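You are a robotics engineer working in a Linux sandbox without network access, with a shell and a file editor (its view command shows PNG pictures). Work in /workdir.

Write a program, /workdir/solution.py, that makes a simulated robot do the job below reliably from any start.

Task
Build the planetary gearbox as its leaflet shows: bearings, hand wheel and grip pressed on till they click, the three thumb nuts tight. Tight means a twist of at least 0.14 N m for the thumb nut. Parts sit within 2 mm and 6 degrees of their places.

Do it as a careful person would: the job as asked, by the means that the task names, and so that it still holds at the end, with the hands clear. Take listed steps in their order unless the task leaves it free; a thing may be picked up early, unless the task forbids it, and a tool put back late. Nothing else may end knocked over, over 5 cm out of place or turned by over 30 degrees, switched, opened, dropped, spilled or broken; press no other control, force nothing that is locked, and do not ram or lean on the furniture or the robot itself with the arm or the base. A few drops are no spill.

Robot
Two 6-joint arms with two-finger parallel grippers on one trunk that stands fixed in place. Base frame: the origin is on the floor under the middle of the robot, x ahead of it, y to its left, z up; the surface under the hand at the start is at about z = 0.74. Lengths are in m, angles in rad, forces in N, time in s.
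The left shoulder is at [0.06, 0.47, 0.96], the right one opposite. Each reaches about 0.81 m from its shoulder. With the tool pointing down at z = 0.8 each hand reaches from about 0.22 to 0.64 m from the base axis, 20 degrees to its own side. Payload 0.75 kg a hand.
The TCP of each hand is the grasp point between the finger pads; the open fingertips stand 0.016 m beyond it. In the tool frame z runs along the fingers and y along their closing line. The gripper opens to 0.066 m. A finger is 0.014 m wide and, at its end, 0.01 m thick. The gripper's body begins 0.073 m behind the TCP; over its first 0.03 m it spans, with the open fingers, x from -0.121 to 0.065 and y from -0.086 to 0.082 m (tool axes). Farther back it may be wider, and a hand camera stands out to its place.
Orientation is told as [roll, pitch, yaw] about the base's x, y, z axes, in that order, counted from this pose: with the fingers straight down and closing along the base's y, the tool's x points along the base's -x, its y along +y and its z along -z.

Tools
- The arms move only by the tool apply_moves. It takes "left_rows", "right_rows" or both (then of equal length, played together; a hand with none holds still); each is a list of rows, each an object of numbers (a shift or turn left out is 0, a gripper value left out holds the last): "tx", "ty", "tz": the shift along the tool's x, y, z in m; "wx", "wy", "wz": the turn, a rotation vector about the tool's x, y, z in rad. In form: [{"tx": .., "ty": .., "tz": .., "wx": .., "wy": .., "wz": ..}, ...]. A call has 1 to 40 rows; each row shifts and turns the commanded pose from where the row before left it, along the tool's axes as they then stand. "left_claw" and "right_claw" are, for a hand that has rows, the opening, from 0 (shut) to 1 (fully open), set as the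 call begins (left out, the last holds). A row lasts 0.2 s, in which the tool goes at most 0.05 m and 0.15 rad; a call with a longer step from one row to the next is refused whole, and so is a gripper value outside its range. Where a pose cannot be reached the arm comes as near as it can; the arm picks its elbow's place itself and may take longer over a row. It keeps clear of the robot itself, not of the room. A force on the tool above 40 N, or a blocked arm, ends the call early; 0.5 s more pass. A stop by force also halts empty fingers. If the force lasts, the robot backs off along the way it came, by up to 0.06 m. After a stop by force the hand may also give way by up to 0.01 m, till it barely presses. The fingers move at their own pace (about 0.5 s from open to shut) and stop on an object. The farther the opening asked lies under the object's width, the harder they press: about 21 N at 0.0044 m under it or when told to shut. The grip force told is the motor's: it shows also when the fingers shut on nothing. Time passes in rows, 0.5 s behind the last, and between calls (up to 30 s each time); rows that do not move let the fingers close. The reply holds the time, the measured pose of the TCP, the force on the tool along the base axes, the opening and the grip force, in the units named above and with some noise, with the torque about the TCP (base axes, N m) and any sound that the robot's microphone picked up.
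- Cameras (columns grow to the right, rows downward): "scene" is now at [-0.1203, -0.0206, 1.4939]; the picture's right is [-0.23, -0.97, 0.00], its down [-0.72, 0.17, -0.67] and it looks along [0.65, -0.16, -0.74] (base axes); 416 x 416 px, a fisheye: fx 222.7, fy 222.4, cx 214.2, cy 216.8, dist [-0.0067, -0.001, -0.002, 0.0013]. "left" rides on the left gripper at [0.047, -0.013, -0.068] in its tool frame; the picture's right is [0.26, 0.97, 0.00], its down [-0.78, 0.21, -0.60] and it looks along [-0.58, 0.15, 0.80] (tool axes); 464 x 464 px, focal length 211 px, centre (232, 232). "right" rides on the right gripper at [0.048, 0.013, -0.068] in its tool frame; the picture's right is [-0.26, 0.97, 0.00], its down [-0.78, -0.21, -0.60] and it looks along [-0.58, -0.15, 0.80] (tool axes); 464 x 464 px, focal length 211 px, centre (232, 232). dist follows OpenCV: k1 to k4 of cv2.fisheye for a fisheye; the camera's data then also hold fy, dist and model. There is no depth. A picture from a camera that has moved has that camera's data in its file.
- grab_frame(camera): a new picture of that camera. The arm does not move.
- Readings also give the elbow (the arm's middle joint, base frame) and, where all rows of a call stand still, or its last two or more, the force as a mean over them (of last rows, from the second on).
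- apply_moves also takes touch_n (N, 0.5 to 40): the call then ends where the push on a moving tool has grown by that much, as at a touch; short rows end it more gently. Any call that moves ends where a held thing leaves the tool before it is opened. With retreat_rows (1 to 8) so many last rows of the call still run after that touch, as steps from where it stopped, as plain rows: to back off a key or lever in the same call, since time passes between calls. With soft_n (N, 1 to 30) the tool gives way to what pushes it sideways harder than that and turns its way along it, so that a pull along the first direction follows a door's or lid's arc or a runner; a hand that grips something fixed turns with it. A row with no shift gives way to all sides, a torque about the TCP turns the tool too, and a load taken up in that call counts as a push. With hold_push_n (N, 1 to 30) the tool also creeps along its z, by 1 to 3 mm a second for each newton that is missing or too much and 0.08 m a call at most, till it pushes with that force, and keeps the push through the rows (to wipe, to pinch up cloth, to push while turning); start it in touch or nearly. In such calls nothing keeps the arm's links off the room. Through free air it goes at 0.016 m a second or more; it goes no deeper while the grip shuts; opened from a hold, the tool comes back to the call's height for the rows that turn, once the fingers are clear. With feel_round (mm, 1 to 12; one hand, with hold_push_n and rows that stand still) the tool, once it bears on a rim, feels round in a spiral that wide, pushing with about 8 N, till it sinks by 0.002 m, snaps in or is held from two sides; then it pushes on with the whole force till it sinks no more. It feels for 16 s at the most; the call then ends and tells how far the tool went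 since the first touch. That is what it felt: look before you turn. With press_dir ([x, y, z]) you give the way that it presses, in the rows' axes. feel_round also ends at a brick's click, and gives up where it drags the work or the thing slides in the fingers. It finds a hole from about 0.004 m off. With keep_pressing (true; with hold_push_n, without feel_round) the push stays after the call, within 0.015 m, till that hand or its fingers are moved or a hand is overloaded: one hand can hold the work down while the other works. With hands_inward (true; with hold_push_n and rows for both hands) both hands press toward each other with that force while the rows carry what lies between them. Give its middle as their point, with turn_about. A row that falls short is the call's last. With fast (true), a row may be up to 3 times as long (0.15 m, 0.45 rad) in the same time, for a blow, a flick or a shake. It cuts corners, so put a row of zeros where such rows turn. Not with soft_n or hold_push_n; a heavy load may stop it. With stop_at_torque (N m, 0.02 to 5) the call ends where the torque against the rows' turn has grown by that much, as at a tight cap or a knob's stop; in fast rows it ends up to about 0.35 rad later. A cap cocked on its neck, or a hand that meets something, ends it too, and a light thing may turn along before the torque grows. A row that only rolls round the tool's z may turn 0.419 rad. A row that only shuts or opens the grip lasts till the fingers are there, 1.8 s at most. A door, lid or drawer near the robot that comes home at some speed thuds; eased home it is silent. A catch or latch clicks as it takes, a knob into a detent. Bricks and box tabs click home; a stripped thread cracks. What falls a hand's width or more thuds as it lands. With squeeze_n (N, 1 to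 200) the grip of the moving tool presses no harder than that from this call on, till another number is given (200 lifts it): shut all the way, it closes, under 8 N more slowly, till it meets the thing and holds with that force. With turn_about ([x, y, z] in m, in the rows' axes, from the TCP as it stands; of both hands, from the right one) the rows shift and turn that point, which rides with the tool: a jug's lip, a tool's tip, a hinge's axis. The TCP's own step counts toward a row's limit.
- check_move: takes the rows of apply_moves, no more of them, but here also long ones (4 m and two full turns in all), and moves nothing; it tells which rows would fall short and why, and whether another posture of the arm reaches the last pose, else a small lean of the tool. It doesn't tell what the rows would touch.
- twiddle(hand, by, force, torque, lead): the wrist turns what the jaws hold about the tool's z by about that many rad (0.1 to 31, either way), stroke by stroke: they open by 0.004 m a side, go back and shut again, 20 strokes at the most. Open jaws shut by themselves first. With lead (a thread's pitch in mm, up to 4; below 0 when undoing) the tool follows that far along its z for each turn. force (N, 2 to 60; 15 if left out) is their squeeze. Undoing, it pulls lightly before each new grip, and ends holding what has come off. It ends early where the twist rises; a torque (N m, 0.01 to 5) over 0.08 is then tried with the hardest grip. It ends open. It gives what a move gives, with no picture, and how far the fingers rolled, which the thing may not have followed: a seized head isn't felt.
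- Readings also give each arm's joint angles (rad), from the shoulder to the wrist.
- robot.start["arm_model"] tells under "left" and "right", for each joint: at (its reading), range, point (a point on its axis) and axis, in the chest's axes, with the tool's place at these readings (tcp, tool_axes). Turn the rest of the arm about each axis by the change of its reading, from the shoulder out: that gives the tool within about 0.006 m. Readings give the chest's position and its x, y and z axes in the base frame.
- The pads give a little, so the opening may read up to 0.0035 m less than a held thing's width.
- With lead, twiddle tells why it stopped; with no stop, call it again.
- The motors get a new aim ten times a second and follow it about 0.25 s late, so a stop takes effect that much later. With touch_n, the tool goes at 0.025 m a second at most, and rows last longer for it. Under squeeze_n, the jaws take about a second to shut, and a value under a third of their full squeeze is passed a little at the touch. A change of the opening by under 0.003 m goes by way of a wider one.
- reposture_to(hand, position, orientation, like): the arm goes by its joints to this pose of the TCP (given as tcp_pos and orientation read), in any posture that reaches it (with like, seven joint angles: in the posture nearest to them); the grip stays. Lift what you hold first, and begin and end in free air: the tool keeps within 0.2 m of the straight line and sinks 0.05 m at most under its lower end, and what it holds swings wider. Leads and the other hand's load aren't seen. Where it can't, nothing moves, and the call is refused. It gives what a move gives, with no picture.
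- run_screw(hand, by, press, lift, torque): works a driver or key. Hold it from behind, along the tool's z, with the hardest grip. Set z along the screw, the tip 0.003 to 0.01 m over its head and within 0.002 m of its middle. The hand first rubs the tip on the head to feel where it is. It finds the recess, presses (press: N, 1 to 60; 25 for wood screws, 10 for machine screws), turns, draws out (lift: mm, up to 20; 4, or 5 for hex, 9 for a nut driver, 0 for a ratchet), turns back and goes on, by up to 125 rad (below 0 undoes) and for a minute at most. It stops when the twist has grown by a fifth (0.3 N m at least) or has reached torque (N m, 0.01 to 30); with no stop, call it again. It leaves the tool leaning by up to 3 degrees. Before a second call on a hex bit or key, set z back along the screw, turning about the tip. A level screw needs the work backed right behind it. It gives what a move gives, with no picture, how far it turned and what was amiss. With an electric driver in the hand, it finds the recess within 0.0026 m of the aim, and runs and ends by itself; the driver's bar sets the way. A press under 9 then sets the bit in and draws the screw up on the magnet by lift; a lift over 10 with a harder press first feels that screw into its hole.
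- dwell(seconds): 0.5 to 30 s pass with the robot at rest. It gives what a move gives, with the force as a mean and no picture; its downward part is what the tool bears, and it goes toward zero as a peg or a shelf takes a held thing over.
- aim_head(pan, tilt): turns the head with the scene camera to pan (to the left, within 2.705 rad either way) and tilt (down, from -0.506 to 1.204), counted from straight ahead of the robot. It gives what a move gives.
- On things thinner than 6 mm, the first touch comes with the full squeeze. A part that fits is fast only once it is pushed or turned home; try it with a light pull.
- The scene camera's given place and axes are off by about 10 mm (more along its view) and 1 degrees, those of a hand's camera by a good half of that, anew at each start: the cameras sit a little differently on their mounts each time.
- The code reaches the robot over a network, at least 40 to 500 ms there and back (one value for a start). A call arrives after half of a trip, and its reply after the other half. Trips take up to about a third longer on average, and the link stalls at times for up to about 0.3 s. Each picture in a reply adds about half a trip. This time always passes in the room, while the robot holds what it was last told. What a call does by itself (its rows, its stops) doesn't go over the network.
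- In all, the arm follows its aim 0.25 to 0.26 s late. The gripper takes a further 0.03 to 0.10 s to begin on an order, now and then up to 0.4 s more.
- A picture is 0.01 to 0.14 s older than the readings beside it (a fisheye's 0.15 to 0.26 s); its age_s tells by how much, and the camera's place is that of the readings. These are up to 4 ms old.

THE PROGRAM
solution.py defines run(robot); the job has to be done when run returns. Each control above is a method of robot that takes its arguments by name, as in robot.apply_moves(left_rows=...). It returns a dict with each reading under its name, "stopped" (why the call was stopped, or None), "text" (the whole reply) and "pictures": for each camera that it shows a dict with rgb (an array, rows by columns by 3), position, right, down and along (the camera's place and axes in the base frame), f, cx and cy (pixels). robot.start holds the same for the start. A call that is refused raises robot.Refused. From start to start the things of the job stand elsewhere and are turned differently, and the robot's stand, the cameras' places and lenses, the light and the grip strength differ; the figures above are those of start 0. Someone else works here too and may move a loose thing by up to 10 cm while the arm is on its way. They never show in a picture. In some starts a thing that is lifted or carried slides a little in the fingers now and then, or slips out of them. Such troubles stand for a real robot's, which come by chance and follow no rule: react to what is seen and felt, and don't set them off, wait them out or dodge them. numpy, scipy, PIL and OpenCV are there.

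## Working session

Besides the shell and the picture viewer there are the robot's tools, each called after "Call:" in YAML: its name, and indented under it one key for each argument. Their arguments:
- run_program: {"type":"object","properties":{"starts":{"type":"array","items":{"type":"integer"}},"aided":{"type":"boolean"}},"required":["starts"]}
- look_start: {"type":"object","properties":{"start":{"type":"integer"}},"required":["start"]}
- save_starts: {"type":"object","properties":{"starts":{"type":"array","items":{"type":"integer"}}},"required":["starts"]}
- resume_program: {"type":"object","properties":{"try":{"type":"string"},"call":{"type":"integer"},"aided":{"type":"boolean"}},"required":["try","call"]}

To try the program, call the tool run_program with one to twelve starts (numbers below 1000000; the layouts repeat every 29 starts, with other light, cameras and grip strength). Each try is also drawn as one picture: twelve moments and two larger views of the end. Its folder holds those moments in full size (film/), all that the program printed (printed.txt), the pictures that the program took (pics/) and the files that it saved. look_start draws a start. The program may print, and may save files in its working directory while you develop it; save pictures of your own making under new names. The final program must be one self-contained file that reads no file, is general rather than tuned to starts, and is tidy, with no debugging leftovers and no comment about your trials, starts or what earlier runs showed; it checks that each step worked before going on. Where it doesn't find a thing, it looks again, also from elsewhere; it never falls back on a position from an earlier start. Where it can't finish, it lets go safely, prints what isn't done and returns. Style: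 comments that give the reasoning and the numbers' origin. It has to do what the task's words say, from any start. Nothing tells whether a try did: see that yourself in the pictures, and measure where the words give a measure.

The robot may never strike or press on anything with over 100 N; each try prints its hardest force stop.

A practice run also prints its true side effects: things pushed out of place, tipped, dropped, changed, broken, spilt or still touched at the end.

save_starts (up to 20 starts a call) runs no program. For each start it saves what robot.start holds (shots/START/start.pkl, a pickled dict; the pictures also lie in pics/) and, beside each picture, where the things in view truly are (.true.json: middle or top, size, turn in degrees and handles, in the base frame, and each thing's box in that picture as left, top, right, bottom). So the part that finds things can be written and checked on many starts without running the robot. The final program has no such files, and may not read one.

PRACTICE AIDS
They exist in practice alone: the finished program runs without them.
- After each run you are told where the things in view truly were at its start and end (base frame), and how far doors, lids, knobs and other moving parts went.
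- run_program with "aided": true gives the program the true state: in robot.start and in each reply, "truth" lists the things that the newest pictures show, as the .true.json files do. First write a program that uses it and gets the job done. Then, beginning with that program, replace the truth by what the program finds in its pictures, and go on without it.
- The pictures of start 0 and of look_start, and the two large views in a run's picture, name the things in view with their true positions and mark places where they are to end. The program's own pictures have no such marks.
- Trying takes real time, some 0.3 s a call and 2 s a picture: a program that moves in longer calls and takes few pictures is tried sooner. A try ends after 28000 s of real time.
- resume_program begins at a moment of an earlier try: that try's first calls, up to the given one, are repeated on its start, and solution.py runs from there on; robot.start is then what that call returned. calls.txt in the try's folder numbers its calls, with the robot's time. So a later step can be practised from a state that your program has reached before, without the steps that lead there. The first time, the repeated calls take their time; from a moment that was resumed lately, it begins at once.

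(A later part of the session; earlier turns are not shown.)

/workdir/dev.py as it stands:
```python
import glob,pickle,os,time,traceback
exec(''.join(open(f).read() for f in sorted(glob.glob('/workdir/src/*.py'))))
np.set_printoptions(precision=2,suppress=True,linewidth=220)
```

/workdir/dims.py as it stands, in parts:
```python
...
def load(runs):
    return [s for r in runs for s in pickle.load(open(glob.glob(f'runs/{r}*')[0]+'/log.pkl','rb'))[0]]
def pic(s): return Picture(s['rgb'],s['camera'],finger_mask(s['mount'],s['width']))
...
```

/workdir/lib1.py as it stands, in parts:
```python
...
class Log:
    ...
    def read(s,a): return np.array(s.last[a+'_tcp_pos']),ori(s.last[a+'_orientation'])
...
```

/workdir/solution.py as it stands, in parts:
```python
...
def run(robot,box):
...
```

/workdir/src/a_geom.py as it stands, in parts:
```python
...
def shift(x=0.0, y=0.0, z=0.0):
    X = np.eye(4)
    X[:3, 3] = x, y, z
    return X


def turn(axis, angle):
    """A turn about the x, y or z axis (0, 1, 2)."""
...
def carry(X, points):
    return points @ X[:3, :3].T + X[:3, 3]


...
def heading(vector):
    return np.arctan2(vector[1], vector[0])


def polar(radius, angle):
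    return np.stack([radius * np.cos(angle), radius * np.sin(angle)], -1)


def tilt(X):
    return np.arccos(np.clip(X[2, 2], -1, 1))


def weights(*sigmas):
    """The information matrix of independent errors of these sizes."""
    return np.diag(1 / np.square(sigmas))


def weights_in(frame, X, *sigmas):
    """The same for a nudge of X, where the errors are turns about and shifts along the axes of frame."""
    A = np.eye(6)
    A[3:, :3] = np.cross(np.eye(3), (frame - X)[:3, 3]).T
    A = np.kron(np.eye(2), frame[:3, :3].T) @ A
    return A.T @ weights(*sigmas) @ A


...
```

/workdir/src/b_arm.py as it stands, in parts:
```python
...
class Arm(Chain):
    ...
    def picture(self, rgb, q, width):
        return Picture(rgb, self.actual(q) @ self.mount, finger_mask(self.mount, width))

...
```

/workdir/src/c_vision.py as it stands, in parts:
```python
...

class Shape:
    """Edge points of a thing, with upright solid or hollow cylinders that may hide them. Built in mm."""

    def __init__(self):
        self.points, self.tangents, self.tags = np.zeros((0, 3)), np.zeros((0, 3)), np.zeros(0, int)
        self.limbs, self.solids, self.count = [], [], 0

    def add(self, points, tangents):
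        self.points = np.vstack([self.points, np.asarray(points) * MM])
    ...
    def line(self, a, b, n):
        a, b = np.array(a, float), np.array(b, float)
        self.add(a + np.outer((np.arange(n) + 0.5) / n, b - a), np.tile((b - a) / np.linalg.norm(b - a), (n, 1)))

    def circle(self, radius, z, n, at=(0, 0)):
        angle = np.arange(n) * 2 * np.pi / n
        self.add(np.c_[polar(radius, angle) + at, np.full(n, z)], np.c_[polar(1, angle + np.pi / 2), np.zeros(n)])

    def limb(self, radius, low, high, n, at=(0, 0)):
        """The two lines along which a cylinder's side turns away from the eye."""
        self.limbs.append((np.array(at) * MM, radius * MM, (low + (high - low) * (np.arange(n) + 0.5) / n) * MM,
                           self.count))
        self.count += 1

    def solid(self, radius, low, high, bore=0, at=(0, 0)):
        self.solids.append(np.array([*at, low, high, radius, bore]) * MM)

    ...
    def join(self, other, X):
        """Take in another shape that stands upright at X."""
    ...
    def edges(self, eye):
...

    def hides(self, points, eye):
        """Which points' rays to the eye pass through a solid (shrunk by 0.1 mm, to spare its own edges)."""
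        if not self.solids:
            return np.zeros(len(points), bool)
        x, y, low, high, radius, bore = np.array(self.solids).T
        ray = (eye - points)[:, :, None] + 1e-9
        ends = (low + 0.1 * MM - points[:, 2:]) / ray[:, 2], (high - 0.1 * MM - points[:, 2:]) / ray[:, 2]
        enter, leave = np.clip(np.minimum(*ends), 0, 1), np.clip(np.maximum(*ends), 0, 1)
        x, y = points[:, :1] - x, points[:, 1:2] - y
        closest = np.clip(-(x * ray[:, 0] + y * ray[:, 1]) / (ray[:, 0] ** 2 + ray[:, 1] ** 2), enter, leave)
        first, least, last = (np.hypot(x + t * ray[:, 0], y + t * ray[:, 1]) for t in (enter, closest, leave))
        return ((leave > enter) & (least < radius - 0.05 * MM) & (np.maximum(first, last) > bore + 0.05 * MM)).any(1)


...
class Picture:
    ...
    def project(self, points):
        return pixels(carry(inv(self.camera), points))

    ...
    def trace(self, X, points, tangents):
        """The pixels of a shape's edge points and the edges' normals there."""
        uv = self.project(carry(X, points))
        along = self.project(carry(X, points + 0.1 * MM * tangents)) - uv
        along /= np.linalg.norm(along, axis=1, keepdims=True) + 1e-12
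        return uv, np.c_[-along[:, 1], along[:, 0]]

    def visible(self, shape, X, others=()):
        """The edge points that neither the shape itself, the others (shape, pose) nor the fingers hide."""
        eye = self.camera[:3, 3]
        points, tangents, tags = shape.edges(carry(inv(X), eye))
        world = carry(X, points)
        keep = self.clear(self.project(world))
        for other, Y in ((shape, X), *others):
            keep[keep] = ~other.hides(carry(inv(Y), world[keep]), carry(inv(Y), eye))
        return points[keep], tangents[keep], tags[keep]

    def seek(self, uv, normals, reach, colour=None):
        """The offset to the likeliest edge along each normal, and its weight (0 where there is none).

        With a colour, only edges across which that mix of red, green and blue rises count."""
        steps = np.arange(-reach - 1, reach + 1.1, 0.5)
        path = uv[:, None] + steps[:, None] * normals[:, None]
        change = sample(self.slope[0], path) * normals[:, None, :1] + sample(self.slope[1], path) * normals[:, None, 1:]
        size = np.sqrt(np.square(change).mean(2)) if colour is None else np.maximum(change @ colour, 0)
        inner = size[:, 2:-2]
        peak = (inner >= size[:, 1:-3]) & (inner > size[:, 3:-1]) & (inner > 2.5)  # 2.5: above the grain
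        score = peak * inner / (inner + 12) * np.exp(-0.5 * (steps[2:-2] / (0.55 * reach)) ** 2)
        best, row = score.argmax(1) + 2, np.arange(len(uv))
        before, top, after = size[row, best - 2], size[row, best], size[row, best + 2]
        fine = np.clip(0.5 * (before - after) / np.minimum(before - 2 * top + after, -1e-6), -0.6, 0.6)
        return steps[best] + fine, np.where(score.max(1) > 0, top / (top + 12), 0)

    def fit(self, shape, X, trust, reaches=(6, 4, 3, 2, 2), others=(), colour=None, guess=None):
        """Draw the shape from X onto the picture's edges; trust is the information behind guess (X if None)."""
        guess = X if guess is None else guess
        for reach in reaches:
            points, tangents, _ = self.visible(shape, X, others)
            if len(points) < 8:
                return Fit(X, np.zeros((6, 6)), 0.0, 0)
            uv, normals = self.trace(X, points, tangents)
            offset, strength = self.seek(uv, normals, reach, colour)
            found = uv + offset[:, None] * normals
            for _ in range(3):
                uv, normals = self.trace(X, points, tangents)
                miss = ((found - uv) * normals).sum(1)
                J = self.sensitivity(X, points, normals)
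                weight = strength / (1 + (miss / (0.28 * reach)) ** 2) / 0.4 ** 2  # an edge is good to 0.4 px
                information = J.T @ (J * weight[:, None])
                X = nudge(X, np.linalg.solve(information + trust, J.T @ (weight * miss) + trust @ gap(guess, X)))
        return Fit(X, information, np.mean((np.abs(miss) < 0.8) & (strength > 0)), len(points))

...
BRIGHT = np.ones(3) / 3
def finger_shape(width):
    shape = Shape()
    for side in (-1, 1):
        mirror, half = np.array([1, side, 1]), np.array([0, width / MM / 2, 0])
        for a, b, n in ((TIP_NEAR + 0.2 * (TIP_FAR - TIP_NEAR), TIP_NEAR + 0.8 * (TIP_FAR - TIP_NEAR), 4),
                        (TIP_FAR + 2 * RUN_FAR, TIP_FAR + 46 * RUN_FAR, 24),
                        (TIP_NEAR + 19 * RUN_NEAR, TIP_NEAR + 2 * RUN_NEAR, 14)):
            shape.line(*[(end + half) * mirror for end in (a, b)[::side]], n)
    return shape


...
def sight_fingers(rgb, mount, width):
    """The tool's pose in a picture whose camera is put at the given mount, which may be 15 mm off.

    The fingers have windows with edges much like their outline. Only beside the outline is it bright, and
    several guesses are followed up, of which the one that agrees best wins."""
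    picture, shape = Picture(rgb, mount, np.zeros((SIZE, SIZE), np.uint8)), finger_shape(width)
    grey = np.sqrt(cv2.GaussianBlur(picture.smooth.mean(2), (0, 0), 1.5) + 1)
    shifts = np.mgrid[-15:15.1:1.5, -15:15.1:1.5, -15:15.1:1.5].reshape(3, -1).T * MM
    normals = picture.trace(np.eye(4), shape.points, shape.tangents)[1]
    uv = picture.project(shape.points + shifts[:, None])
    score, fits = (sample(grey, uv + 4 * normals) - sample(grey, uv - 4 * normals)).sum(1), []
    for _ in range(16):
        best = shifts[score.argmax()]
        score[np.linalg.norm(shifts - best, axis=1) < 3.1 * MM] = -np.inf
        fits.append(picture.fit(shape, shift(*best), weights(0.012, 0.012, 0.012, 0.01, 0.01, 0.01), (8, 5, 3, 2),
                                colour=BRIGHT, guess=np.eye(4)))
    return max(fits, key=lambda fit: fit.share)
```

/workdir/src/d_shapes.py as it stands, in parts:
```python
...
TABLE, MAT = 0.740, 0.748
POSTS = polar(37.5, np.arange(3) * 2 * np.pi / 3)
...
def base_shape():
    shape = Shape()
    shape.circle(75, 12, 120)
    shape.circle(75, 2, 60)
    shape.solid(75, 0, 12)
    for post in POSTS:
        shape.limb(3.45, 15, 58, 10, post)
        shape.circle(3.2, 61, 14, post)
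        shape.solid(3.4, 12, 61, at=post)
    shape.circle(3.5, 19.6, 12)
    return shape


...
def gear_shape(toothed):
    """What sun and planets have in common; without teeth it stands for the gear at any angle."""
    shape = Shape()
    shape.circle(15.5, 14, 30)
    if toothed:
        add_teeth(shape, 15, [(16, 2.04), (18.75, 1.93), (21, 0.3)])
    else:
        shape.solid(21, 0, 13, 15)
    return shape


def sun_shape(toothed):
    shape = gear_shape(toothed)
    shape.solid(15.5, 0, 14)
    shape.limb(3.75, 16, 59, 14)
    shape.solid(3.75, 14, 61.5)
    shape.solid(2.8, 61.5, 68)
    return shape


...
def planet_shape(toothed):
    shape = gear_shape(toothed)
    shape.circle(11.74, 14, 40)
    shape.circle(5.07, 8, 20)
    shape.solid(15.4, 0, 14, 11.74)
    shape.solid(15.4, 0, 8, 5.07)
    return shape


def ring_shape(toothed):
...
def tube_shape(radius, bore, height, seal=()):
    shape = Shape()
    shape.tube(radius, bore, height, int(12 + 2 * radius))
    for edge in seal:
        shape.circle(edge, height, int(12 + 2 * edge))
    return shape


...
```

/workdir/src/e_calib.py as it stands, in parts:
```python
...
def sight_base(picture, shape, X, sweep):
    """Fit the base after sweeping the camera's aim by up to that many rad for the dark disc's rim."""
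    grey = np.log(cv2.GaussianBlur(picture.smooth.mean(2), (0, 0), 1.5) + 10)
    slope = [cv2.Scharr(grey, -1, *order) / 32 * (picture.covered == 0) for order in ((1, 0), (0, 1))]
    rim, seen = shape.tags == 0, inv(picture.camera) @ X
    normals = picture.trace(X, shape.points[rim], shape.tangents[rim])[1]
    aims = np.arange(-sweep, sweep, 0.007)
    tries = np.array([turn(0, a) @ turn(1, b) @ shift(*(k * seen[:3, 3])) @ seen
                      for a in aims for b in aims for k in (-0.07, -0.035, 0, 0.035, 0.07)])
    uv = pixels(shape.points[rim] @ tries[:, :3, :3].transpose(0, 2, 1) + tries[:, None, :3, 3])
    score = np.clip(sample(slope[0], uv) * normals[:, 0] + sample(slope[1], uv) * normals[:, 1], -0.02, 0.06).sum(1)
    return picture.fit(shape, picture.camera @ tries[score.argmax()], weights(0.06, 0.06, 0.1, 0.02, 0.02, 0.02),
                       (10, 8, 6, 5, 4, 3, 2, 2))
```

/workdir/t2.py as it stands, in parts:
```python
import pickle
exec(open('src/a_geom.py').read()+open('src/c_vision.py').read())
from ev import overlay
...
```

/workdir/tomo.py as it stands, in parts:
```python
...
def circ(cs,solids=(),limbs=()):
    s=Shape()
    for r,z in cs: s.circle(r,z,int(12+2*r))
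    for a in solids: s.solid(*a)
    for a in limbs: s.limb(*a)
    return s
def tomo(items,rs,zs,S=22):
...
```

View /workdir/v/a.png

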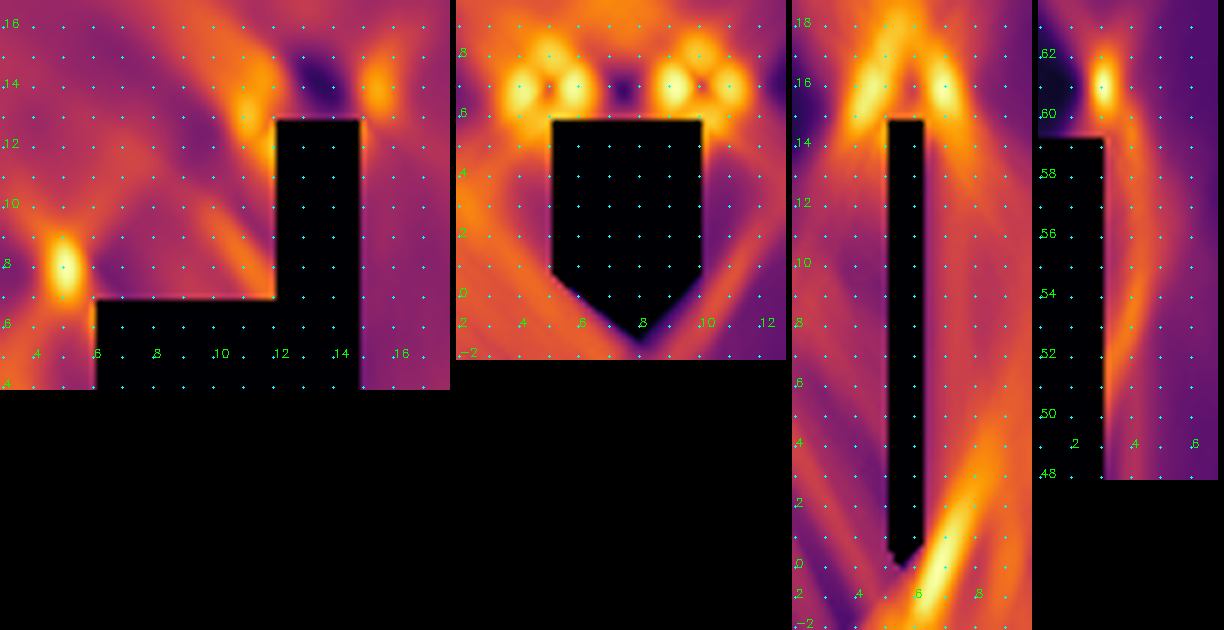

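```bash
cd /workdir && python3 - <<'E'
s=open('src/d_shapes.py').read()
s=s.replace('''        shape.limb(3.45, 15, 58, 10, post)
        shape.circle(3.2, 61, 14, post)
        shape.solid(3.4, 12, 61, at=post)''','''        shape.limb(3.95, 15, 59, 14, post)
        shape.circle(3, 61, 16, post)
        shape.solid(3.9, 12, 60, at=post)''')
s=s.replace('''    shape.circle(11.74, 14, 40)
    shape.circle(5.07, 8, 20)
    shape.solid(15.4, 0, 14, 11.74)
    shape.solid(15.4, 0, 8, 5.07)''','''    shape.circle(11.3, 13.2, 36)
    shape.circle(11.2, 8, 24)
    shape.circle(5.1, 8, 24)
    shape.solid(15.4, 0, 13.2, 11.3)
    shape.solid(15.4, 0, 8, 5.1)''').replace("[(16, 2.04), (18.75, 1.93), (21, 0.3)]","[(16, 2.04), (18.75, 1.93), (21.2, 0.7)]").replace("shape.limb(3.75, 16, 59, 14)\n    shape.solid(3.75","shape.limb(3.95, 16, 59, 14)\n    shape.solid(3.9")
open('src/d_shapes.py','w').write(s)
E
cat > d4.py <<'E'
from dims import *
SHP={'sun':sun_shape(False),'planet':planet_shape(False),'bearing':tube_shape(11,4.2,7,(9.2,5.8)),'spacer':tube_shape(7,4.5,16),'ring':ring_shape(False)}
HT={'sun':68,'planet':14,'bearing':7,'spacer':16,'ring':14}
def kind(t): return next((k for k in SHP if k in t['name'] and not(k=='ring' and 'bear' in t['name'])),None)
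def tp(t): return shift(*t['centre'][:2],t['centre'][2]-HT.get(kind(t),60)/2e3)@turn(2,np.radians(t['yaw']))
E=[]
for run in('017_start29','017_start0','017_start58'):
  for s in load([run]):
    k=s['tag'].split()[0]
    if s['tag'].endswith(('above','shut')):
        P=pic(s); B=s['B']; t=min([t for t in s['truth'] if kind(t)==k],key=lambda t:np.linalg.norm(t['centre']-s['tool'][:3,3])); pad=s['tool']@shift(*PAD)
        if s['tag'].endswith('shut'):
            X=tp(t); X[2,3]=.7555 if k=='bearing' else MAT if X[2,3]>.744 else TABLE
            f0=P.fit(SHP[k],X,weights(.01,.01,.1,.003,.003,.00005),(8,6,4,3,2,2)); H=inv(s['tool'])@f0.pose; continue
        asm=base_shape(); occ=Shape()
        for u in s['truth']:
            if u is not t and kind(u) and np.linalg.norm(u['centre'][:2]-B[:2,3])<.045 and u['tilt']<2:
                c=carry(inv(B),tp(u)[:3,3]); at=min(np.vstack([POSTS*MM,[0,0]]),key=lambda p:np.linalg.norm(p-c[:2]))
                if np.linalg.norm(at-c[:2])<.003: (asm if kind(u)=='bearing' else occ).join(SHP[kind(u)],shift(*at,{'bearing':.020}.get(kind(u),.012)))
        X=s['tool']@H
        f=P.fit(SHP[k],X,weights_in(pad,X,.015,.04,.1,.002,.0003,.0015),(8,6,4,3,2,2))
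        g=P.fit(asm,B,weights(.002,.002,.03,.003,.003,.0003),(6,4,3,2,2),others=[(SHP[k],f.pose),(occ,B)])
        b=[u for u in s['truth'] if u['name']=='gearbox base'][0]; e=lambda Y:((Y[:3,3]-g.pose[:3,3]-tp(t)[:3,3]+[*b['centre'][:2],MAT])*1e3).round(1)
        print(run[9:],s['n'],s['side'][0],k,'%.2f Hy %.1f'%(f0.share,H[1,3]*1e3),'held %.2f'%(f.share),np.degrees(f.pose[:2,2]).round(1),t['tilt'],'base %.2f'%(g.share),(gap(g.pose,B)*1e3).round(1),'err free',e(f.pose),'grasp',e(X)); E.append(np.r_[e(f.pose),e(X)])
print(np.sqrt(np.square(E).mean(0)))
E
python3 d4.py
```

```text
29 90 l sun 0.67 Hy -0.1 held 0.97 [0.2 0.1] 0 base 0.86 [ 1.4 -2.1  1.6 -0.5  0.2  0.4] err free [-0.4 -0.2  1.1] grasp [-0.2 -1.  -1.9]
29 124 r planet 0.79 Hy 0.2 held 0.83 [-0.5 -0.8] 0 base 0.62 [ 0.1  0.2 -2.3  0.1  0.7  1.2] err free [-0.7 -0.1 -0.2] grasp [-0.8 -0.2 -0.1]
29 159 l planet 0.60 Hy 0.3 held 0.79 [-0.3  0.2] 0 base 0.72 [ 1.  -2.  -2.7  0.3 -0.2  0.4] err free [-1.4 -0.3 -0.2] grasp [-2.5  1.7  1.6]
29 189 l planet 0.61 Hy -0.1 held 0.70 [0.8 1.1] 1 base 0.71 [ 0.9 -4.2  2.4 -0.   0.4  0.1] err free [-0.2  0.1 -0.2] grasp [-0.8  0.8  1.1]
29 219 r bearing 0.80 Hy 0.4 held 0.82 [-0.4 -0.5] 0 base 0.75 [-2.5 -3.8 14.   0.4  1.2  0.5] err free [-0.7 -0.9  0.5] grasp [-1.3 -0.9  1. ]
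29 257 r bearing 0.89 Hy 0.3 held 0.83 [ 1.3 -3. ] 0 base 0.73 [-0.5 -5.1  5.8  0.3  0.5  0.7] err free [-0.7  2.4 -1.7] grasp [-1.2  0.1  0.3]
29 295 l bearing 0.44 Hy -0.8 held 0.98 [0.1 0.4] 1 base 0.74 [ 0.9 -3.7 -5.9  0.5  0.1  0.2] err free [-0.6 -0.3  0.5] grasp [-2.5  1.1  2.1]
29 332 l ring 0.68 Hy -60.7 held 0.92 [-2. -1.] 1 base 0.74 [ 0.6 -1.6 -0.4 -0.5  0.7  0.8] err free [ 0.8 -0.9 -2.4] grasp [ 0.9 -1.2 -2.6]
29 366 r spacer 0.82 Hy -0.1 held 0.71 [-1.4  0.5] 0 base 0.80 [ 0.5 -0.2 -2.2  0.1  0.1  0.4] err free [ 2.  -0.  -1.4] grasp [ 2.1 -0.  -2. ]
0 91 l sun 0.87 Hy 0.3 held 0.93 [0.3 0.1] 1 base 0.92 [ 0.5 -2.3  0.9 -0.3  0.6  0.1] err free [-1.  -0.4  0.1] grasp [-0.6 -0.7 -2.2]
0 124 r planet 0.85 Hy 0.1 held 0.91 [-0.  -2.3] 1 base 0.83 [-0.1  2.5  6.9  0.5  0.8  0.1] err free [-0.2  0.2 -0.8] grasp [-0.5 -0.5 -0.2]
0 167 l planet 0.71 Hy 0.3 held 0.89 [-0.4  0.2] 0 base 0.81 [-0.  -1.2 -1.2  0.5  0.1  0.6] err free [-1.5  0.7 -0.3] grasp [-2.4  2.5  1.5]
0 197 l planet 0.73 Hy -0.1 held 0.84 [1. 0.] 0 base 0.95 [ 3.1 -4.5 -2.5 -0.7  0.3  0.3] err free [-0.4  0.5  0.1] grasp [-0.9  1.   1.3]
0 227 r bearing 0.96 Hy 0.1 held 0.92 [-0.5 -1.3] 0 base 0.80 [-0.5  0.6 -1.4  0.5  1.1 -0.1] err free [-0.4 -0.3 -0.1] grasp [-1.3 -0.8  0.9]
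0 266 r bearing 0.94 Hy 0.1 held 0.90 [ 0.3 -2.6] 1 base 0.89 [ 0.7 -6.8 -6.7  0.2 -0.   0. ] err free [-0.4  2.  -1.3] grasp [-0.8  0.5  0.2]
0 306 l bearing 0.78 Hy -0.0 held 0.96 [-0.3  1. ] 1 base 0.72 [ 2.9 -2.8 -4.8  0.8  0.6  0.4] err free [-0.1 -0.2 -0.3] grasp [-1.5  2.1  1.7]
0 341 l ring 0.93 Hy -60.8 held 0.92 [-1.   0.9] 0 base 0.71 [ 2.9 -4.8 -0.   0.2  0.3  1.1] err free [ 0.5 -0.7 -1.5] grasp [ 0.3 -0.9 -1.7]
58 92 l sun 0.64 Hy 0.1 held 0.79 [-0.2  0.3] 0 base 0.81 [ 1.4 -2.5 -1.3 -0.2  0.3  0.2] err free [-0.9  0.4  0.7] grasp [-0.7 -0.  -1.5]
58 119 r planet 0.80 Hy 0.2 held 0.85 [ 0.5 -1.3] 0 base 0.65 [ 1.4  1.3 10.5 -0.2  0.2  0.1] err free [-0.7 -0.2 -0.4] grasp [-0.2  0.2 -0.9]
58 152 l planet 0.71 Hy 0.1 held 0.91 [-0.4  0.2] 0 base 0.76 [ 0.9 -2.7 -4.4  0.4 -0.   0.7] err free [-1.   0.4 -0.1] grasp [-2.   1.8  1.2]
58 186 l planet 0.71 Hy -0.2 held 0.83 [-0.7  1.1] 0 base 0.86 [ 0.1 -2.4 -0.2 -0.6 -0.   0.7] err free [ 0.3  0.  -0. ] grasp [-0.4  0.6  1.1]
58 220 r bearing 0.69 Hy 0.4 held 0.90 [-1.  -2.5] 0 base 0.76 [-0.1 -3.2 -2.5 -0.1  0.4 -0.1] err free [ 0.8  0.6 -1.3] grasp [-0.8 -0.3  0.1]
58 254 r bearing 0.92 Hy 0.2 held 0.82 [ 1.4 -3.1] 0 base 0.77 [-1.7 -5.7  0.4  0.4 -0.2 -0.1] err free [-0.7  2.9 -2.2] grasp [-1.1  0.2  0.4]
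58 294 l bearing 0.55 Hy -0.4 held 0.90 [2.6 0. ] 3 base 0.80 [ 0.4 -4.3 -5.1  0.5  0.2  0.5] err free [-1.5  0.4  0.7] grasp [-2.5  2.   1.9]
58 337 l ring 0.77 Hy -60.6 held 0.67 [-1.8  0.2] 1 base 0.78 [ 0.5 -2.9  1.9 -0.4  0.6  0.8] err free [ 0.9 -0.8 -2.3] grasp [ 0.8 -0.7 -2.5]
[0.88 0.96 1.1  1.38 1.1  1.48]
```

```bash
cd /workdir && cat > d5.py <<'E'
from dims import *
from tomo import circ
shots=load(['017_start29','017_start0','017_start58','014','015']); items=[]
for s in shots:
    if s['tag'] in('bearing above','bearing again','on post') and .019<s['width']<.022:
        t=min([t for t in s['truth'] if 'bearing' in t['name']],key=lambda t:np.linalg.norm(t['centre']-s['tool'][:3,3]))
        if t['tilt']<4: items.append((pic(s),s,shift(*np.array(t['centre'])-[0,0,.0035])))
sol=[(10.9,0,7,4.2)]
V={'all':(tube_shape(11,4.2,7,(9.2,5.8)),None),'seal':(circ([(9.2,7),(5.8,7)],sol),None),'seal+bore':(circ([(9.2,7),(5.8,7),(4.2,6.8)],sol),None),'seal+foot':(circ([(9.2,7),(5.8,7),(11,.3)],sol),None)}
for nm,(r1,r2) in {'red':(9.2,5.8),'red2':(9.0,6.0)}.items():
    s=circ([(r1,7),(r2,7)],sol); s.tangents[s.tags==1]*=-1; V[nm]=(s,np.array([-1.,1,0])*.7)
for nm,(sh,col) in V.items():
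  for ty in(.04,.01):
    E=[]
    for P,s,X in items:
        pad=s['tool']@shift(*PAD); f=P.fit(sh,X,weights_in(pad,X,.01,ty,.1,.002,.001,.0025),(6,4,3,2,2),colour=col); ray=X[:3,3]-P.camera[:3,3]; ray/=np.linalg.norm(ray)
        E.append([(f.pose-X)[:3,3]@ray*1e3,np.degrees(tilt(f.pose)),f.share])
    E=np.array(E); print(nm,ty,'depth mean %.2f sd %.2f tilt %.1f share %.2f'%(E[:,0].mean(),E[:,0].std(),E[:,1].mean(),E[:,2].mean()),E[:,0].round(1))
E
python3 d5.py
```

```text
all 0.04 depth mean 1.68 sd 1.65 tilt 2.3 share 0.86 [ 0.6  1.3  4.6  1.7  0.3  0.8  0.9  0.8  2.6  3.3 -0.  -0.1  2.1  1.6  4.5  4.4 -0.3  0.6  0.7 -1.2 -0.2  4.1  2.1  3.2  3.5]
all 0.01 depth mean 1.09 sd 1.25 tilt 1.3 share 0.85 [-0.3  1.   1.9  2.9 -0.   0.6  0.3  1.1  1.9  3.2 -0.3 -0.6  1.2  1.1  2.2  1.9  0.2  1.3  1.  -1.6 -0.3  3.2  0.4  2.3  2.8]
seal 0.04 depth mean 0.57 sd 1.12 tilt 2.1 share 0.86 [-0.9  1.2  1.4 -0.3 -0.2 -0.1  0.7  0.9  2.2  1.8 -0.2 -0.2  0.6 -1.2  0.8  0.7  0.3  0.1 -0.4 -1.  -0.4  2.3  0.4  2.1  3.4]
seal 0.01 depth mean -0.63 sd 1.29 tilt 1.0 share 0.83 [-1.5 -1.7 -1.5 -1.4  0.   0.1 -0.6  1.2  0.3  1.5 -0.9 -0.9 -0.7 -1.6 -1.8 -2.7  0.6 -2.  -2.2 -1.9 -1.2  1.5 -1.3  1.   1.8]
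seal+bore 0.04 depth mean 0.39 sd 1.20 tilt 1.8 share 0.84 [-1.1 -0.5  0.5  1.8  0.1  0.  -0.   0.2  1.7  1.3 -0.3 -0.5 -0.  -1.2 -0.7  0.   1.1  2.5 -0.1 -1.2 -1.3  1.9  0.8  1.4  3.3]
seal+bore 0.01 depth mean -0.64 sd 1.48 tilt 1.0 share 0.83 [-1.4 -2.3 -2.7  1.   0.2  0.1 -1.   0.8  0.7  1.9 -1.1 -1.  -0.6 -1.7 -2.1 -3.7  1.1 -1.1 -1.9 -2.2 -1.4  1.5 -1.2  0.5  1.8]
seal+foot 0.04 depth mean 0.88 sd 1.54 tilt 2.2 share 0.89 [-0.2 -0.1  3.6  2.5 -0.4 -0.2  0.4  0.2  1.5  2.1 -0.7 -0.7  1.   0.6  3.5  3.5 -0.9  0.   0.1 -1.6 -1.   2.8  1.2  1.9  2.9]
seal+foot 0.01 depth mean 0.50 sd 1.21 tilt 1.1 share 0.86 [-0.6 -0.6  2.   1.1 -0.2 -0.1 -0.2  0.6  1.   2.  -1.  -1.1  0.8  0.4  2.3  2.3 -0.2  0.   0.4 -2.  -1.1  2.1  0.6  1.5  2.2]
red 0.04 depth mean 0.59 sd 0.64 tilt 1.0 share 0.91 [ 0.1  0.4  0.9  1.1  1.4  2.1 -0.1  0.3  0.1  0.3  0.4  0.1  1.4  1.1  1.4  1.   1.2 -0.2 -0.3 -0.5 -0.1  1.   0.4  0.4  0.8]
red 0.01 depth mean 0.92 sd 0.76 tilt 0.6 share 0.91 [ 0.3  0.6  0.6  0.5  1.8  2.5  0.4  2.3  0.6  1.8  0.1 -0.1  1.   0.6  1.2  0.7  1.5  1.6  1.9 -0.6  0.4  1.2  0.1  0.5  1.6]
red2 0.04 depth mean 1.32 sd 0.67 tilt 1.4 share 0.98 [ 0.5  0.5  1.6  1.7  1.5  1.9  1.3  1.5  1.8  1.7  0.5  0.2  1.4  1.   2.   1.9  1.2  1.6  1.6 -0.1 -0.   2.3  1.9  1.7  2.2]
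red2 0.01 depth mean 0.72 sd 0.84 tilt 0.7 share 0.97 [-0.1 -0.1  0.6  0.5  1.2  1.8  0.5  2.2  0.8  2.4 -0.2 -0.4  0.5 -0.   0.9  0.6  1.2  1.6  1.7 -0.9 -0.3  1.1  0.2  0.6  1.7]
```

```bash
cd /workdir
python3 - <<'E'
import pickle,glob,json,numpy as np
for k in range(20):
    T={}
    for f in glob.glob(f'shots/{k}/pics/*.true.json'):
        for t in json.load(open(f))['things']: T.setdefault(t['name'],t)
    b=T['gearbox base']; print(k,b['centre'][:2],b['yaw'],[(n[8:13],t['centre'],t['size'],t['yaw'],t['tilt']) for n,t in T.items() if 'leafl' in n or 'board' in n])
for r in ('017_start29','013'):
  seen=set()
  for s in pickle.load(open(glob.glob(f'runs/{r}*')[0]+'/log.pkl','rb'))[0]:
    for t in s['truth']:
        if t['name'] not in seen and not any(w in t['name'] for w in('gear ','spacer','bearing','nut',' gear')): seen.add(t['name']); print(t)
  break
E
```

```text
0 [0.337, 0.11] -1.0 []
1 [0.348, 0.022] 83.0 []
2 [0.402, 0.216] -91.0 []
3 [0.385, 0.005] -90.0 []
4 [0.435, 0.055] -90.0 []
5 [0.338, 0.007] 86.0 []
6 [0.34, 0.083] -74.0 []
7 [0.385, 0.105] -90.0 []
8 [0.394, -0.003] -90.0 []
9 [0.391, 0.019] -89.0 []
10 [0.392, -0.004] -91.0 []
11 [0.402, 0.144] -89.0 []
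12 [0.358, 0.05] -15.0 []
13 [0.396, 0.124] -93.0 []
14 [0.435, 0.155] -90.0 []
15 [0.385, 0.205] -90.0 []
16 [0.335, 0.016] 54.0 []
17 [0.447, 0.038] 85.0 []
18 [0.435, 0.105] -90.0 []
19 [0.435, 0.055] -90.0 []
{'name': 'gearbox base', 'centre': [0.337, 0.11, 0.778], 'size': [0.15, 0.15, 0.061], 'yaw': -1.0, 'tilt': 0, 'foot_top_z': [0.748, 0.809]}
{'name': 'three-armed carrier', 'centre': [0.536, 0.051, 0.753], 'size': [0.086, 0.077, 0.01], 'yaw': 113.0, 'tilt': 0, 'foot_top_z': [0.748, 0.758]}
{'name': 'hand wheel', 'centre': [0.551, 0.164, 0.759], 'size': [0.054, 0.054, 0.022], 'yaw': 157.0, 'tilt': 0, 'foot_top_z': [0.748, 0.77]}
{'name': 'crank grip', 'centre': [0.657, -0.068, 0.748], 'size': [0.016, 0.016, 0.025], 'yaw': -52.0, 'tilt': 90, 'foot_top_z': [0.738, 0.758]}
{'name': 'gearbox kit board', 'centre': [0.434, 0.091, 0.749], 'size': [0.7, 0.32, 0.019], 'yaw': -89.0, 'tilt': 0, 'foot_top_z': [0.74, 0.759]}
{'name': 'gearbox leaflet', 'centre': [0.773, 0.138, 0.873], 'size': [0.42, 0.193, 0.265], 'yaw': -85.0, 'tilt': 0, 'foot_top_z': [0.74, 1.005]}
```

```bash
cd /workdir && python3 - <<'E'
s=open('src/c_vision.py').read()
a=s.index('class Shape:'); b=s.index('    def hides(')
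s=s[:a]+'''ANY = np.zeros(3)


class Shape:
    """Edge points of a thing, with upright solid or hollow cylinders that stand for its bulk. Built in mm.

    An edge may name a mix of red, green and blue that rises across it, outward for a circle."""

    def __init__(self):
        self.marks = np.zeros((0, 3, 3))  # for each edge point: its place, its tangent and its colour
        self.limbs, self.solids = [], []

    def add(self, points, tangents, colour):
        self.marks = np.vstack([self.marks, np.stack(np.broadcast_arrays(points * MM, tangents, colour), 1)])

    def outline(self, corners, n, colour=ANY):
        for a, b in zip(np.array(corners), np.array(corners)[1:]):
            self.add(a + np.outer((np.arange(n) + 0.5) / n, b - a), (b - a) / np.linalg.norm(b - a), colour)

    def circle(self, radius, z, n, at=(0, 0), colour=ANY):
        angle = np.arange(n) * 2 * np.pi / n
        self.add(np.c_[polar(radius, angle) + at, np.full(n, z)], np.c_[polar(1, angle + np.pi / 2), np.zeros(n)],
                 colour)

    def limb(self, radius, low, high, n, at=(0, 0)):
        """The two lines along which a cylinder's side turns away from the eye."""
        self.limbs.append((np.array(at) * MM, radius * MM, (low + (high - low) * (np.arange(n) + 0.5) / n) * MM))

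    def solid(self, radius, low, high, bore=0, at=(0, 0)):
        self.solids.append(np.array([*at, low, high, radius, bore]) * MM)

    def tube(self, radius, bore, height, n, at=(0, 0)):
        for z in (0, height):
            self.circle(radius, z, n, at)
        if bore:
            self.circle(bore, height, max(12, int(n * bore / radius)), at)
        self.limb(radius, 0.5, height - 0.5, height // 2, at)
        self.solid(radius, 0, height, bore, at)

    def join(self, other, X, edges):
        """Take in the bulk, and perhaps the edge points, of another shape that stands upright at X."""
        for x, y, low, high, radius, bore in other.solids:
            x, y, z = carry(X, np.array([x, y, 0]))
            self.solids.append(np.array([x, y, low + z, high + z, radius, bore]))
        if edges:
            self.add(carry(X, other.marks[:, 0]) / MM, other.marks[:, 1] @ X[:3, :3].T, other.marks[:, 2])

    def distance(self, points):
        """How far points are from the bulk; below zero inside."""
        x, y, low, high, radius, bore = np.array(self.solids).T
        out, z = np.hypot(points[..., :1] - x, points[..., 1:2] - y), points[..., 2:]
        return np.maximum(np.maximum(out - radius, np.where(bore > 0, bore - out, -1)),
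                          np.maximum(z - high, low - z)).min(-1)

    def edges(self, eye):
        marks = [self.marks]
        for at, radius, heights in self.limbs:
            spread = np.arccos(min(1.0, radius / np.linalg.norm(eye[:2] - at)))
            for side in (-1, 1):
                foot = np.r_[at + polar(radius, heading(eye[:2] - at) + side * spread), 0]
                marks.append(np.stack(np.broadcast_arrays(foot + np.outer(heights, UP), -side * UP, ANY), 1))
        return np.vstack(marks)

'''+s[b:]
s=s.replace('''        points, tangents, tags = shape.edges(carry(inv(X), eye))
        world = carry(X, points)''','''        marks = shape.edges(carry(inv(X), eye))
        world = carry(X, marks[:, 0])''').replace("        return points[keep], tangents[keep], tags[keep]","        return marks[keep].transpose(1, 0, 2)")
s=s.replace('''    def seek(self, uv, normals, reach, colour=None):
        """The offset to the likeliest edge along each normal, and its weight (0 where there is none).

        With a colour, only edges across which that mix of red, green and blue rises count."""''','''    def seek(self, uv, normals, colours, reach):
        """The offset to the likeliest edge along each normal, and its weight (0 where there is none)."""''')
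s=s.replace("        size = np.sqrt(np.square(change).mean(2)) if colour is None else np.maximum(change @ colour, 0)","        size = np.where(colours.any(1)[:, None], (change * colours[:, None]).sum(2), np.sqrt(np.square(change).mean(2)))")
s=s.replace("others=(), colour=None, guess=None","others=(), guess=None").replace("points, tangents, _ = self.visible","points, tangents, colours = self.visible").replace("self.seek(uv, normals, reach, colour)","self.seek(uv, normals, colours, reach)")
s=s.replace("shape.line(*[(end + half) * mirror for end in (a, b)[::side]], n)","shape.outline([(end + half) * mirror for end in (a, b)[::side]], n, BRIGHT)")
s=s.replace('''    normals = picture.trace(np.eye(4), shape.points, shape.tangents)[1]
    uv = picture.project(shape.points + shifts[:, None])''','''    normals = picture.trace(np.eye(4), shape.marks[:, 0], shape.marks[:, 1])[1]
    uv = picture.project(shape.marks[:, 0] + shifts[:, None])''').replace("colour=BRIGHT, guess","guess")
s=s.replace("np.where(score.max(1) > 0, top / (top + 12), 0)","np.where(score.max(1) > 0, top / (np.abs(top) + 12), 0)").replace("peak * inner / (inner + 12)","peak * inner / (np.abs(inner) + 12)")
open('src/c_vision.py','w').write(s)
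s=open('src/e_calib.py').read()
s=s.replace('''    rim, seen = shape.tags == 0, inv(picture.camera) @ X
    normals = picture.trace(X, shape.points[rim], shape.tangents[rim])[1]''','''    rim, seen = shape.marks[:120], inv(picture.camera) @ X
    normals = picture.trace(X, rim[:, 0], rim[:, 1])[1]''').replace("shape.points[rim] @","rim[:, 0] @")
open('src/e_calib.py','w').write(s)
E
cat > src/d_shapes.py <<'E'


# ---------------------------------------------------------------- the parts
# Sizes in mm, measured in close pictures. A part's origin is the middle of its foot, and z is its axis.

TABLE, MAT = 0.740, 0.748
POSTS = polar(37.5, np.arange(3) * 2 * np.pi / 3)
CRANK = np.array([18.0, 0.0])  # the pin on the hand wheel
SQUARE = np.array([[1, 1], [-1, 1], [-1, -1], [1, -1], [1, 1]])
RED = np.array([0.7, -0.7, 0])


def base_shape():
    shape = Shape()
    shape.circle(75, 12, 120)
    shape.circle(75, 2, 60)
    shape.solid(75, 0, 12)
    for post in POSTS:
        shape.limb(3.95, 15, 59, 14, post)
        shape.circle(3, 61, 16, post)
        shape.solid(3.9, 12, 60, at=post)
    shape.circle(3.3, 19.6, 12)
    return shape


def teeth_shape(count, flank):
    """Teeth with these (radius, half width) corners; their flanks end under a roof, at z = 1.8 and 12.35."""
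    shape = Shape()
    for k in range(count):
        spin = turn(2, k * 2 * np.pi / count)
        for side in (-1, 1):
            for z in (1.8, 12.35):
                shape.outline(carry(spin, np.array([(r, side * half, z) for r, half in flank])), 1)
        (root, wide), (middle, half) = flank[:2]
        shape.solid(0.75 * wide, 1.8, 12.35, at=spin[:2, 0] * (0.6 * root + 0.4 * middle))
        shape.solid(0.67 * half, 1.8, 12.35, at=spin[:2, 0] * middle)
    return shape


def sun_shape():
    shape = Shape()
    shape.circle(15.5, 14, 36)
    shape.solid(21, 0, 13)
    shape.limb(3.95, 16, 59, 14)
    shape.solid(3.9, 13, 61.5)
    shape.solid(2.8, 61.5, 68)
    return shape


def square_shape():
    """The square end of the sun's shaft."""
    shape = Shape()
    shape.outline(np.c_[2.4 * SQUARE, np.full(5, 68)], 4)
    for corner in 2.8 * SQUARE[:4]:
        shape.outline([[*corner, 63], [*corner, 67]], 3)
    shape.solid(2.8, 61.5, 68)
    return shape


def planet_shape():
    shape = Shape()
    shape.circle(15.5, 14, 36)
    shape.circle(11.3, 13.2, 36)
    shape.circle(11.2, 8, 24)
    shape.circle(5.1, 8, 24)
    shape.solid(21, 0, 13.2, 11.3)
    shape.solid(15, 0, 8, 5.1)
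    return shape


def bearing_shape():
    """Steel mirrors its surroundings; only the red seal has edges that keep their place."""
    shape = Shape()
    shape.circle(8.95, 7, 36, colour=-RED)
    shape.circle(5.9, 7, 24, colour=RED)
    shape.solid(11, 0, 7, 4.2)
    return shape


def ring_shape():
    shape = Shape()
    shape.circle(68.2, 14, 180)
    shape.circle(68.2, 0, 120)
    shape.solid(68.2, 0, 14, 54)
    return shape


def tube_shape(radius, bore, height):
    shape = Shape()
    shape.tube(radius, bore, height, int(16 + 2 * radius))
    return shape


def carrier_shape():
    shape = Shape()
    shape.tube(15.5, 11.3, 10, 36)
    shape.circle(5, 4, 14)
    shape.solid(15.5, 0, 4, 5)
    for post in POSTS:
        shape.tube(10.5, 4.4, 10, 28, post)
        along = post / 37.5
        for across in (7.5 * along[::-1] * [-1, 1], 7.5 * along[::-1] * [1, -1]):
            for z in (0, 10):
                shape.outline([[*along * 15 + across, z], [*along * 29 + across, z]], 6)
        for out in (19, 22, 25, 28):
            shape.solid(7.2, 0, 10, at=along * out)
    return shape


def wheel_shape():
    shape = tube_shape(27, 0, 10)
    shape.outline(np.c_[3.2 * SQUARE, np.full(5, 10)], 4)
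    shape.limb(3.9, 11, 21, 6, CRANK)
    shape.circle(3.9, 10, 12, CRANK)
    shape.circle(3.2, 22, 12, CRANK)
    shape.solid(3.8, 10, 21.5, at=CRANK)
    return shape


def grip_shape():
    shape = tube_shape(8, 0, 22)
    shape.circle(4.2, 0, 12)
    return shape


class Kind:
    """A sort of part: its outer radius and height, how wide it is where it is held, and how high up that is.

    period: the turn after which it fits again, 0 if any will do. reversible: either end may be up."""

    def __init__(self, name, shape, radius, height, width, level, period=0.0, reversible=False):
        self.name, self.shape, self.period, self.reversible = name, shape, period, reversible
        self.radius, self.height, self.width, self.level = radius * MM, height * MM, width * MM, level * MM


SUN = Kind("sun gear", sun_shape(), 21, 68, 8, 52)
PLANET = Kind("planet gear", planet_shape(), 21, 14, 42, 8)
BEARING = Kind("ball bearing", bearing_shape(), 11, 7, 22, 5, reversible=True)
RING = Kind("ring gear", ring_shape(), 68, 14, 14, 8, reversible=True)
SPACER = Kind("spacer", tube_shape(7, 4.5, 16), 7, 16, 14, 9, reversible=True)
CARRIER = Kind("carrier", carrier_shape(), 48, 10, 15, 7, 2 * np.pi / 3)
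NUT = Kind("thumb nut", tube_shape(12.4, 4.1, 14), 12.5, 14, 25, 9, reversible=True)
WHEEL = Kind("hand wheel", wheel_shape(), 27, 10, 54, 7, np.pi / 2)
GRIP = Kind("grip", grip_shape(), 8, 25, 16, 14)
GEAR_TEETH = teeth_shape(15, [(16, 2.04), (18.75, 1.93), (21.2, 0.7)])
RING_TEETH = teeth_shape(45, [(59, 2.7), (56.25, 1.8), (54, 0.8)])


class Part:
    def __init__(self, kind, pose):
        self.kind, self.pose = kind, pose

    @property
    def middle(self):
        return carry(self.pose, UP * min(self.kind.height, 0.025) / 2)


class Seat(Part):
    """A part's place on the base: over which point, how high its foot ends, and where it meets its pin."""

    def __init__(self, kind, at, foot, entry):
        super().__init__(kind, shift(*np.r_[at, foot] * MM))
        self.entry = (entry - foot) * MM


def leaflet():
    """The steps in the leaflet's order. Each part rests on the one before; the sun's shaft ends at 80 mm."""
    middle, posts = [(0, 0)], list(POSTS)
    return [[Seat(kind, at, foot, entry) for at in places] for kind, places, foot, entry in (
        (SUN, middle, 12, 19.6), (PLANET, posts, 12, 61), (BEARING, posts, 20, 61), (RING, middle, 12, 26),
        (SPACER, posts, 27, 61), (CARRIER, middle, 43, 80), (BEARING, middle, 47, 80), (NUT, posts, 53, 61),
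        (SPACER, middle, 54, 80), (WHEEL, middle, 70, 80), (GRIP, middle, 80, 92))]
E
python3 -c "
from dev import *
print(len(base_shape().marks))"
```

```text
240
```

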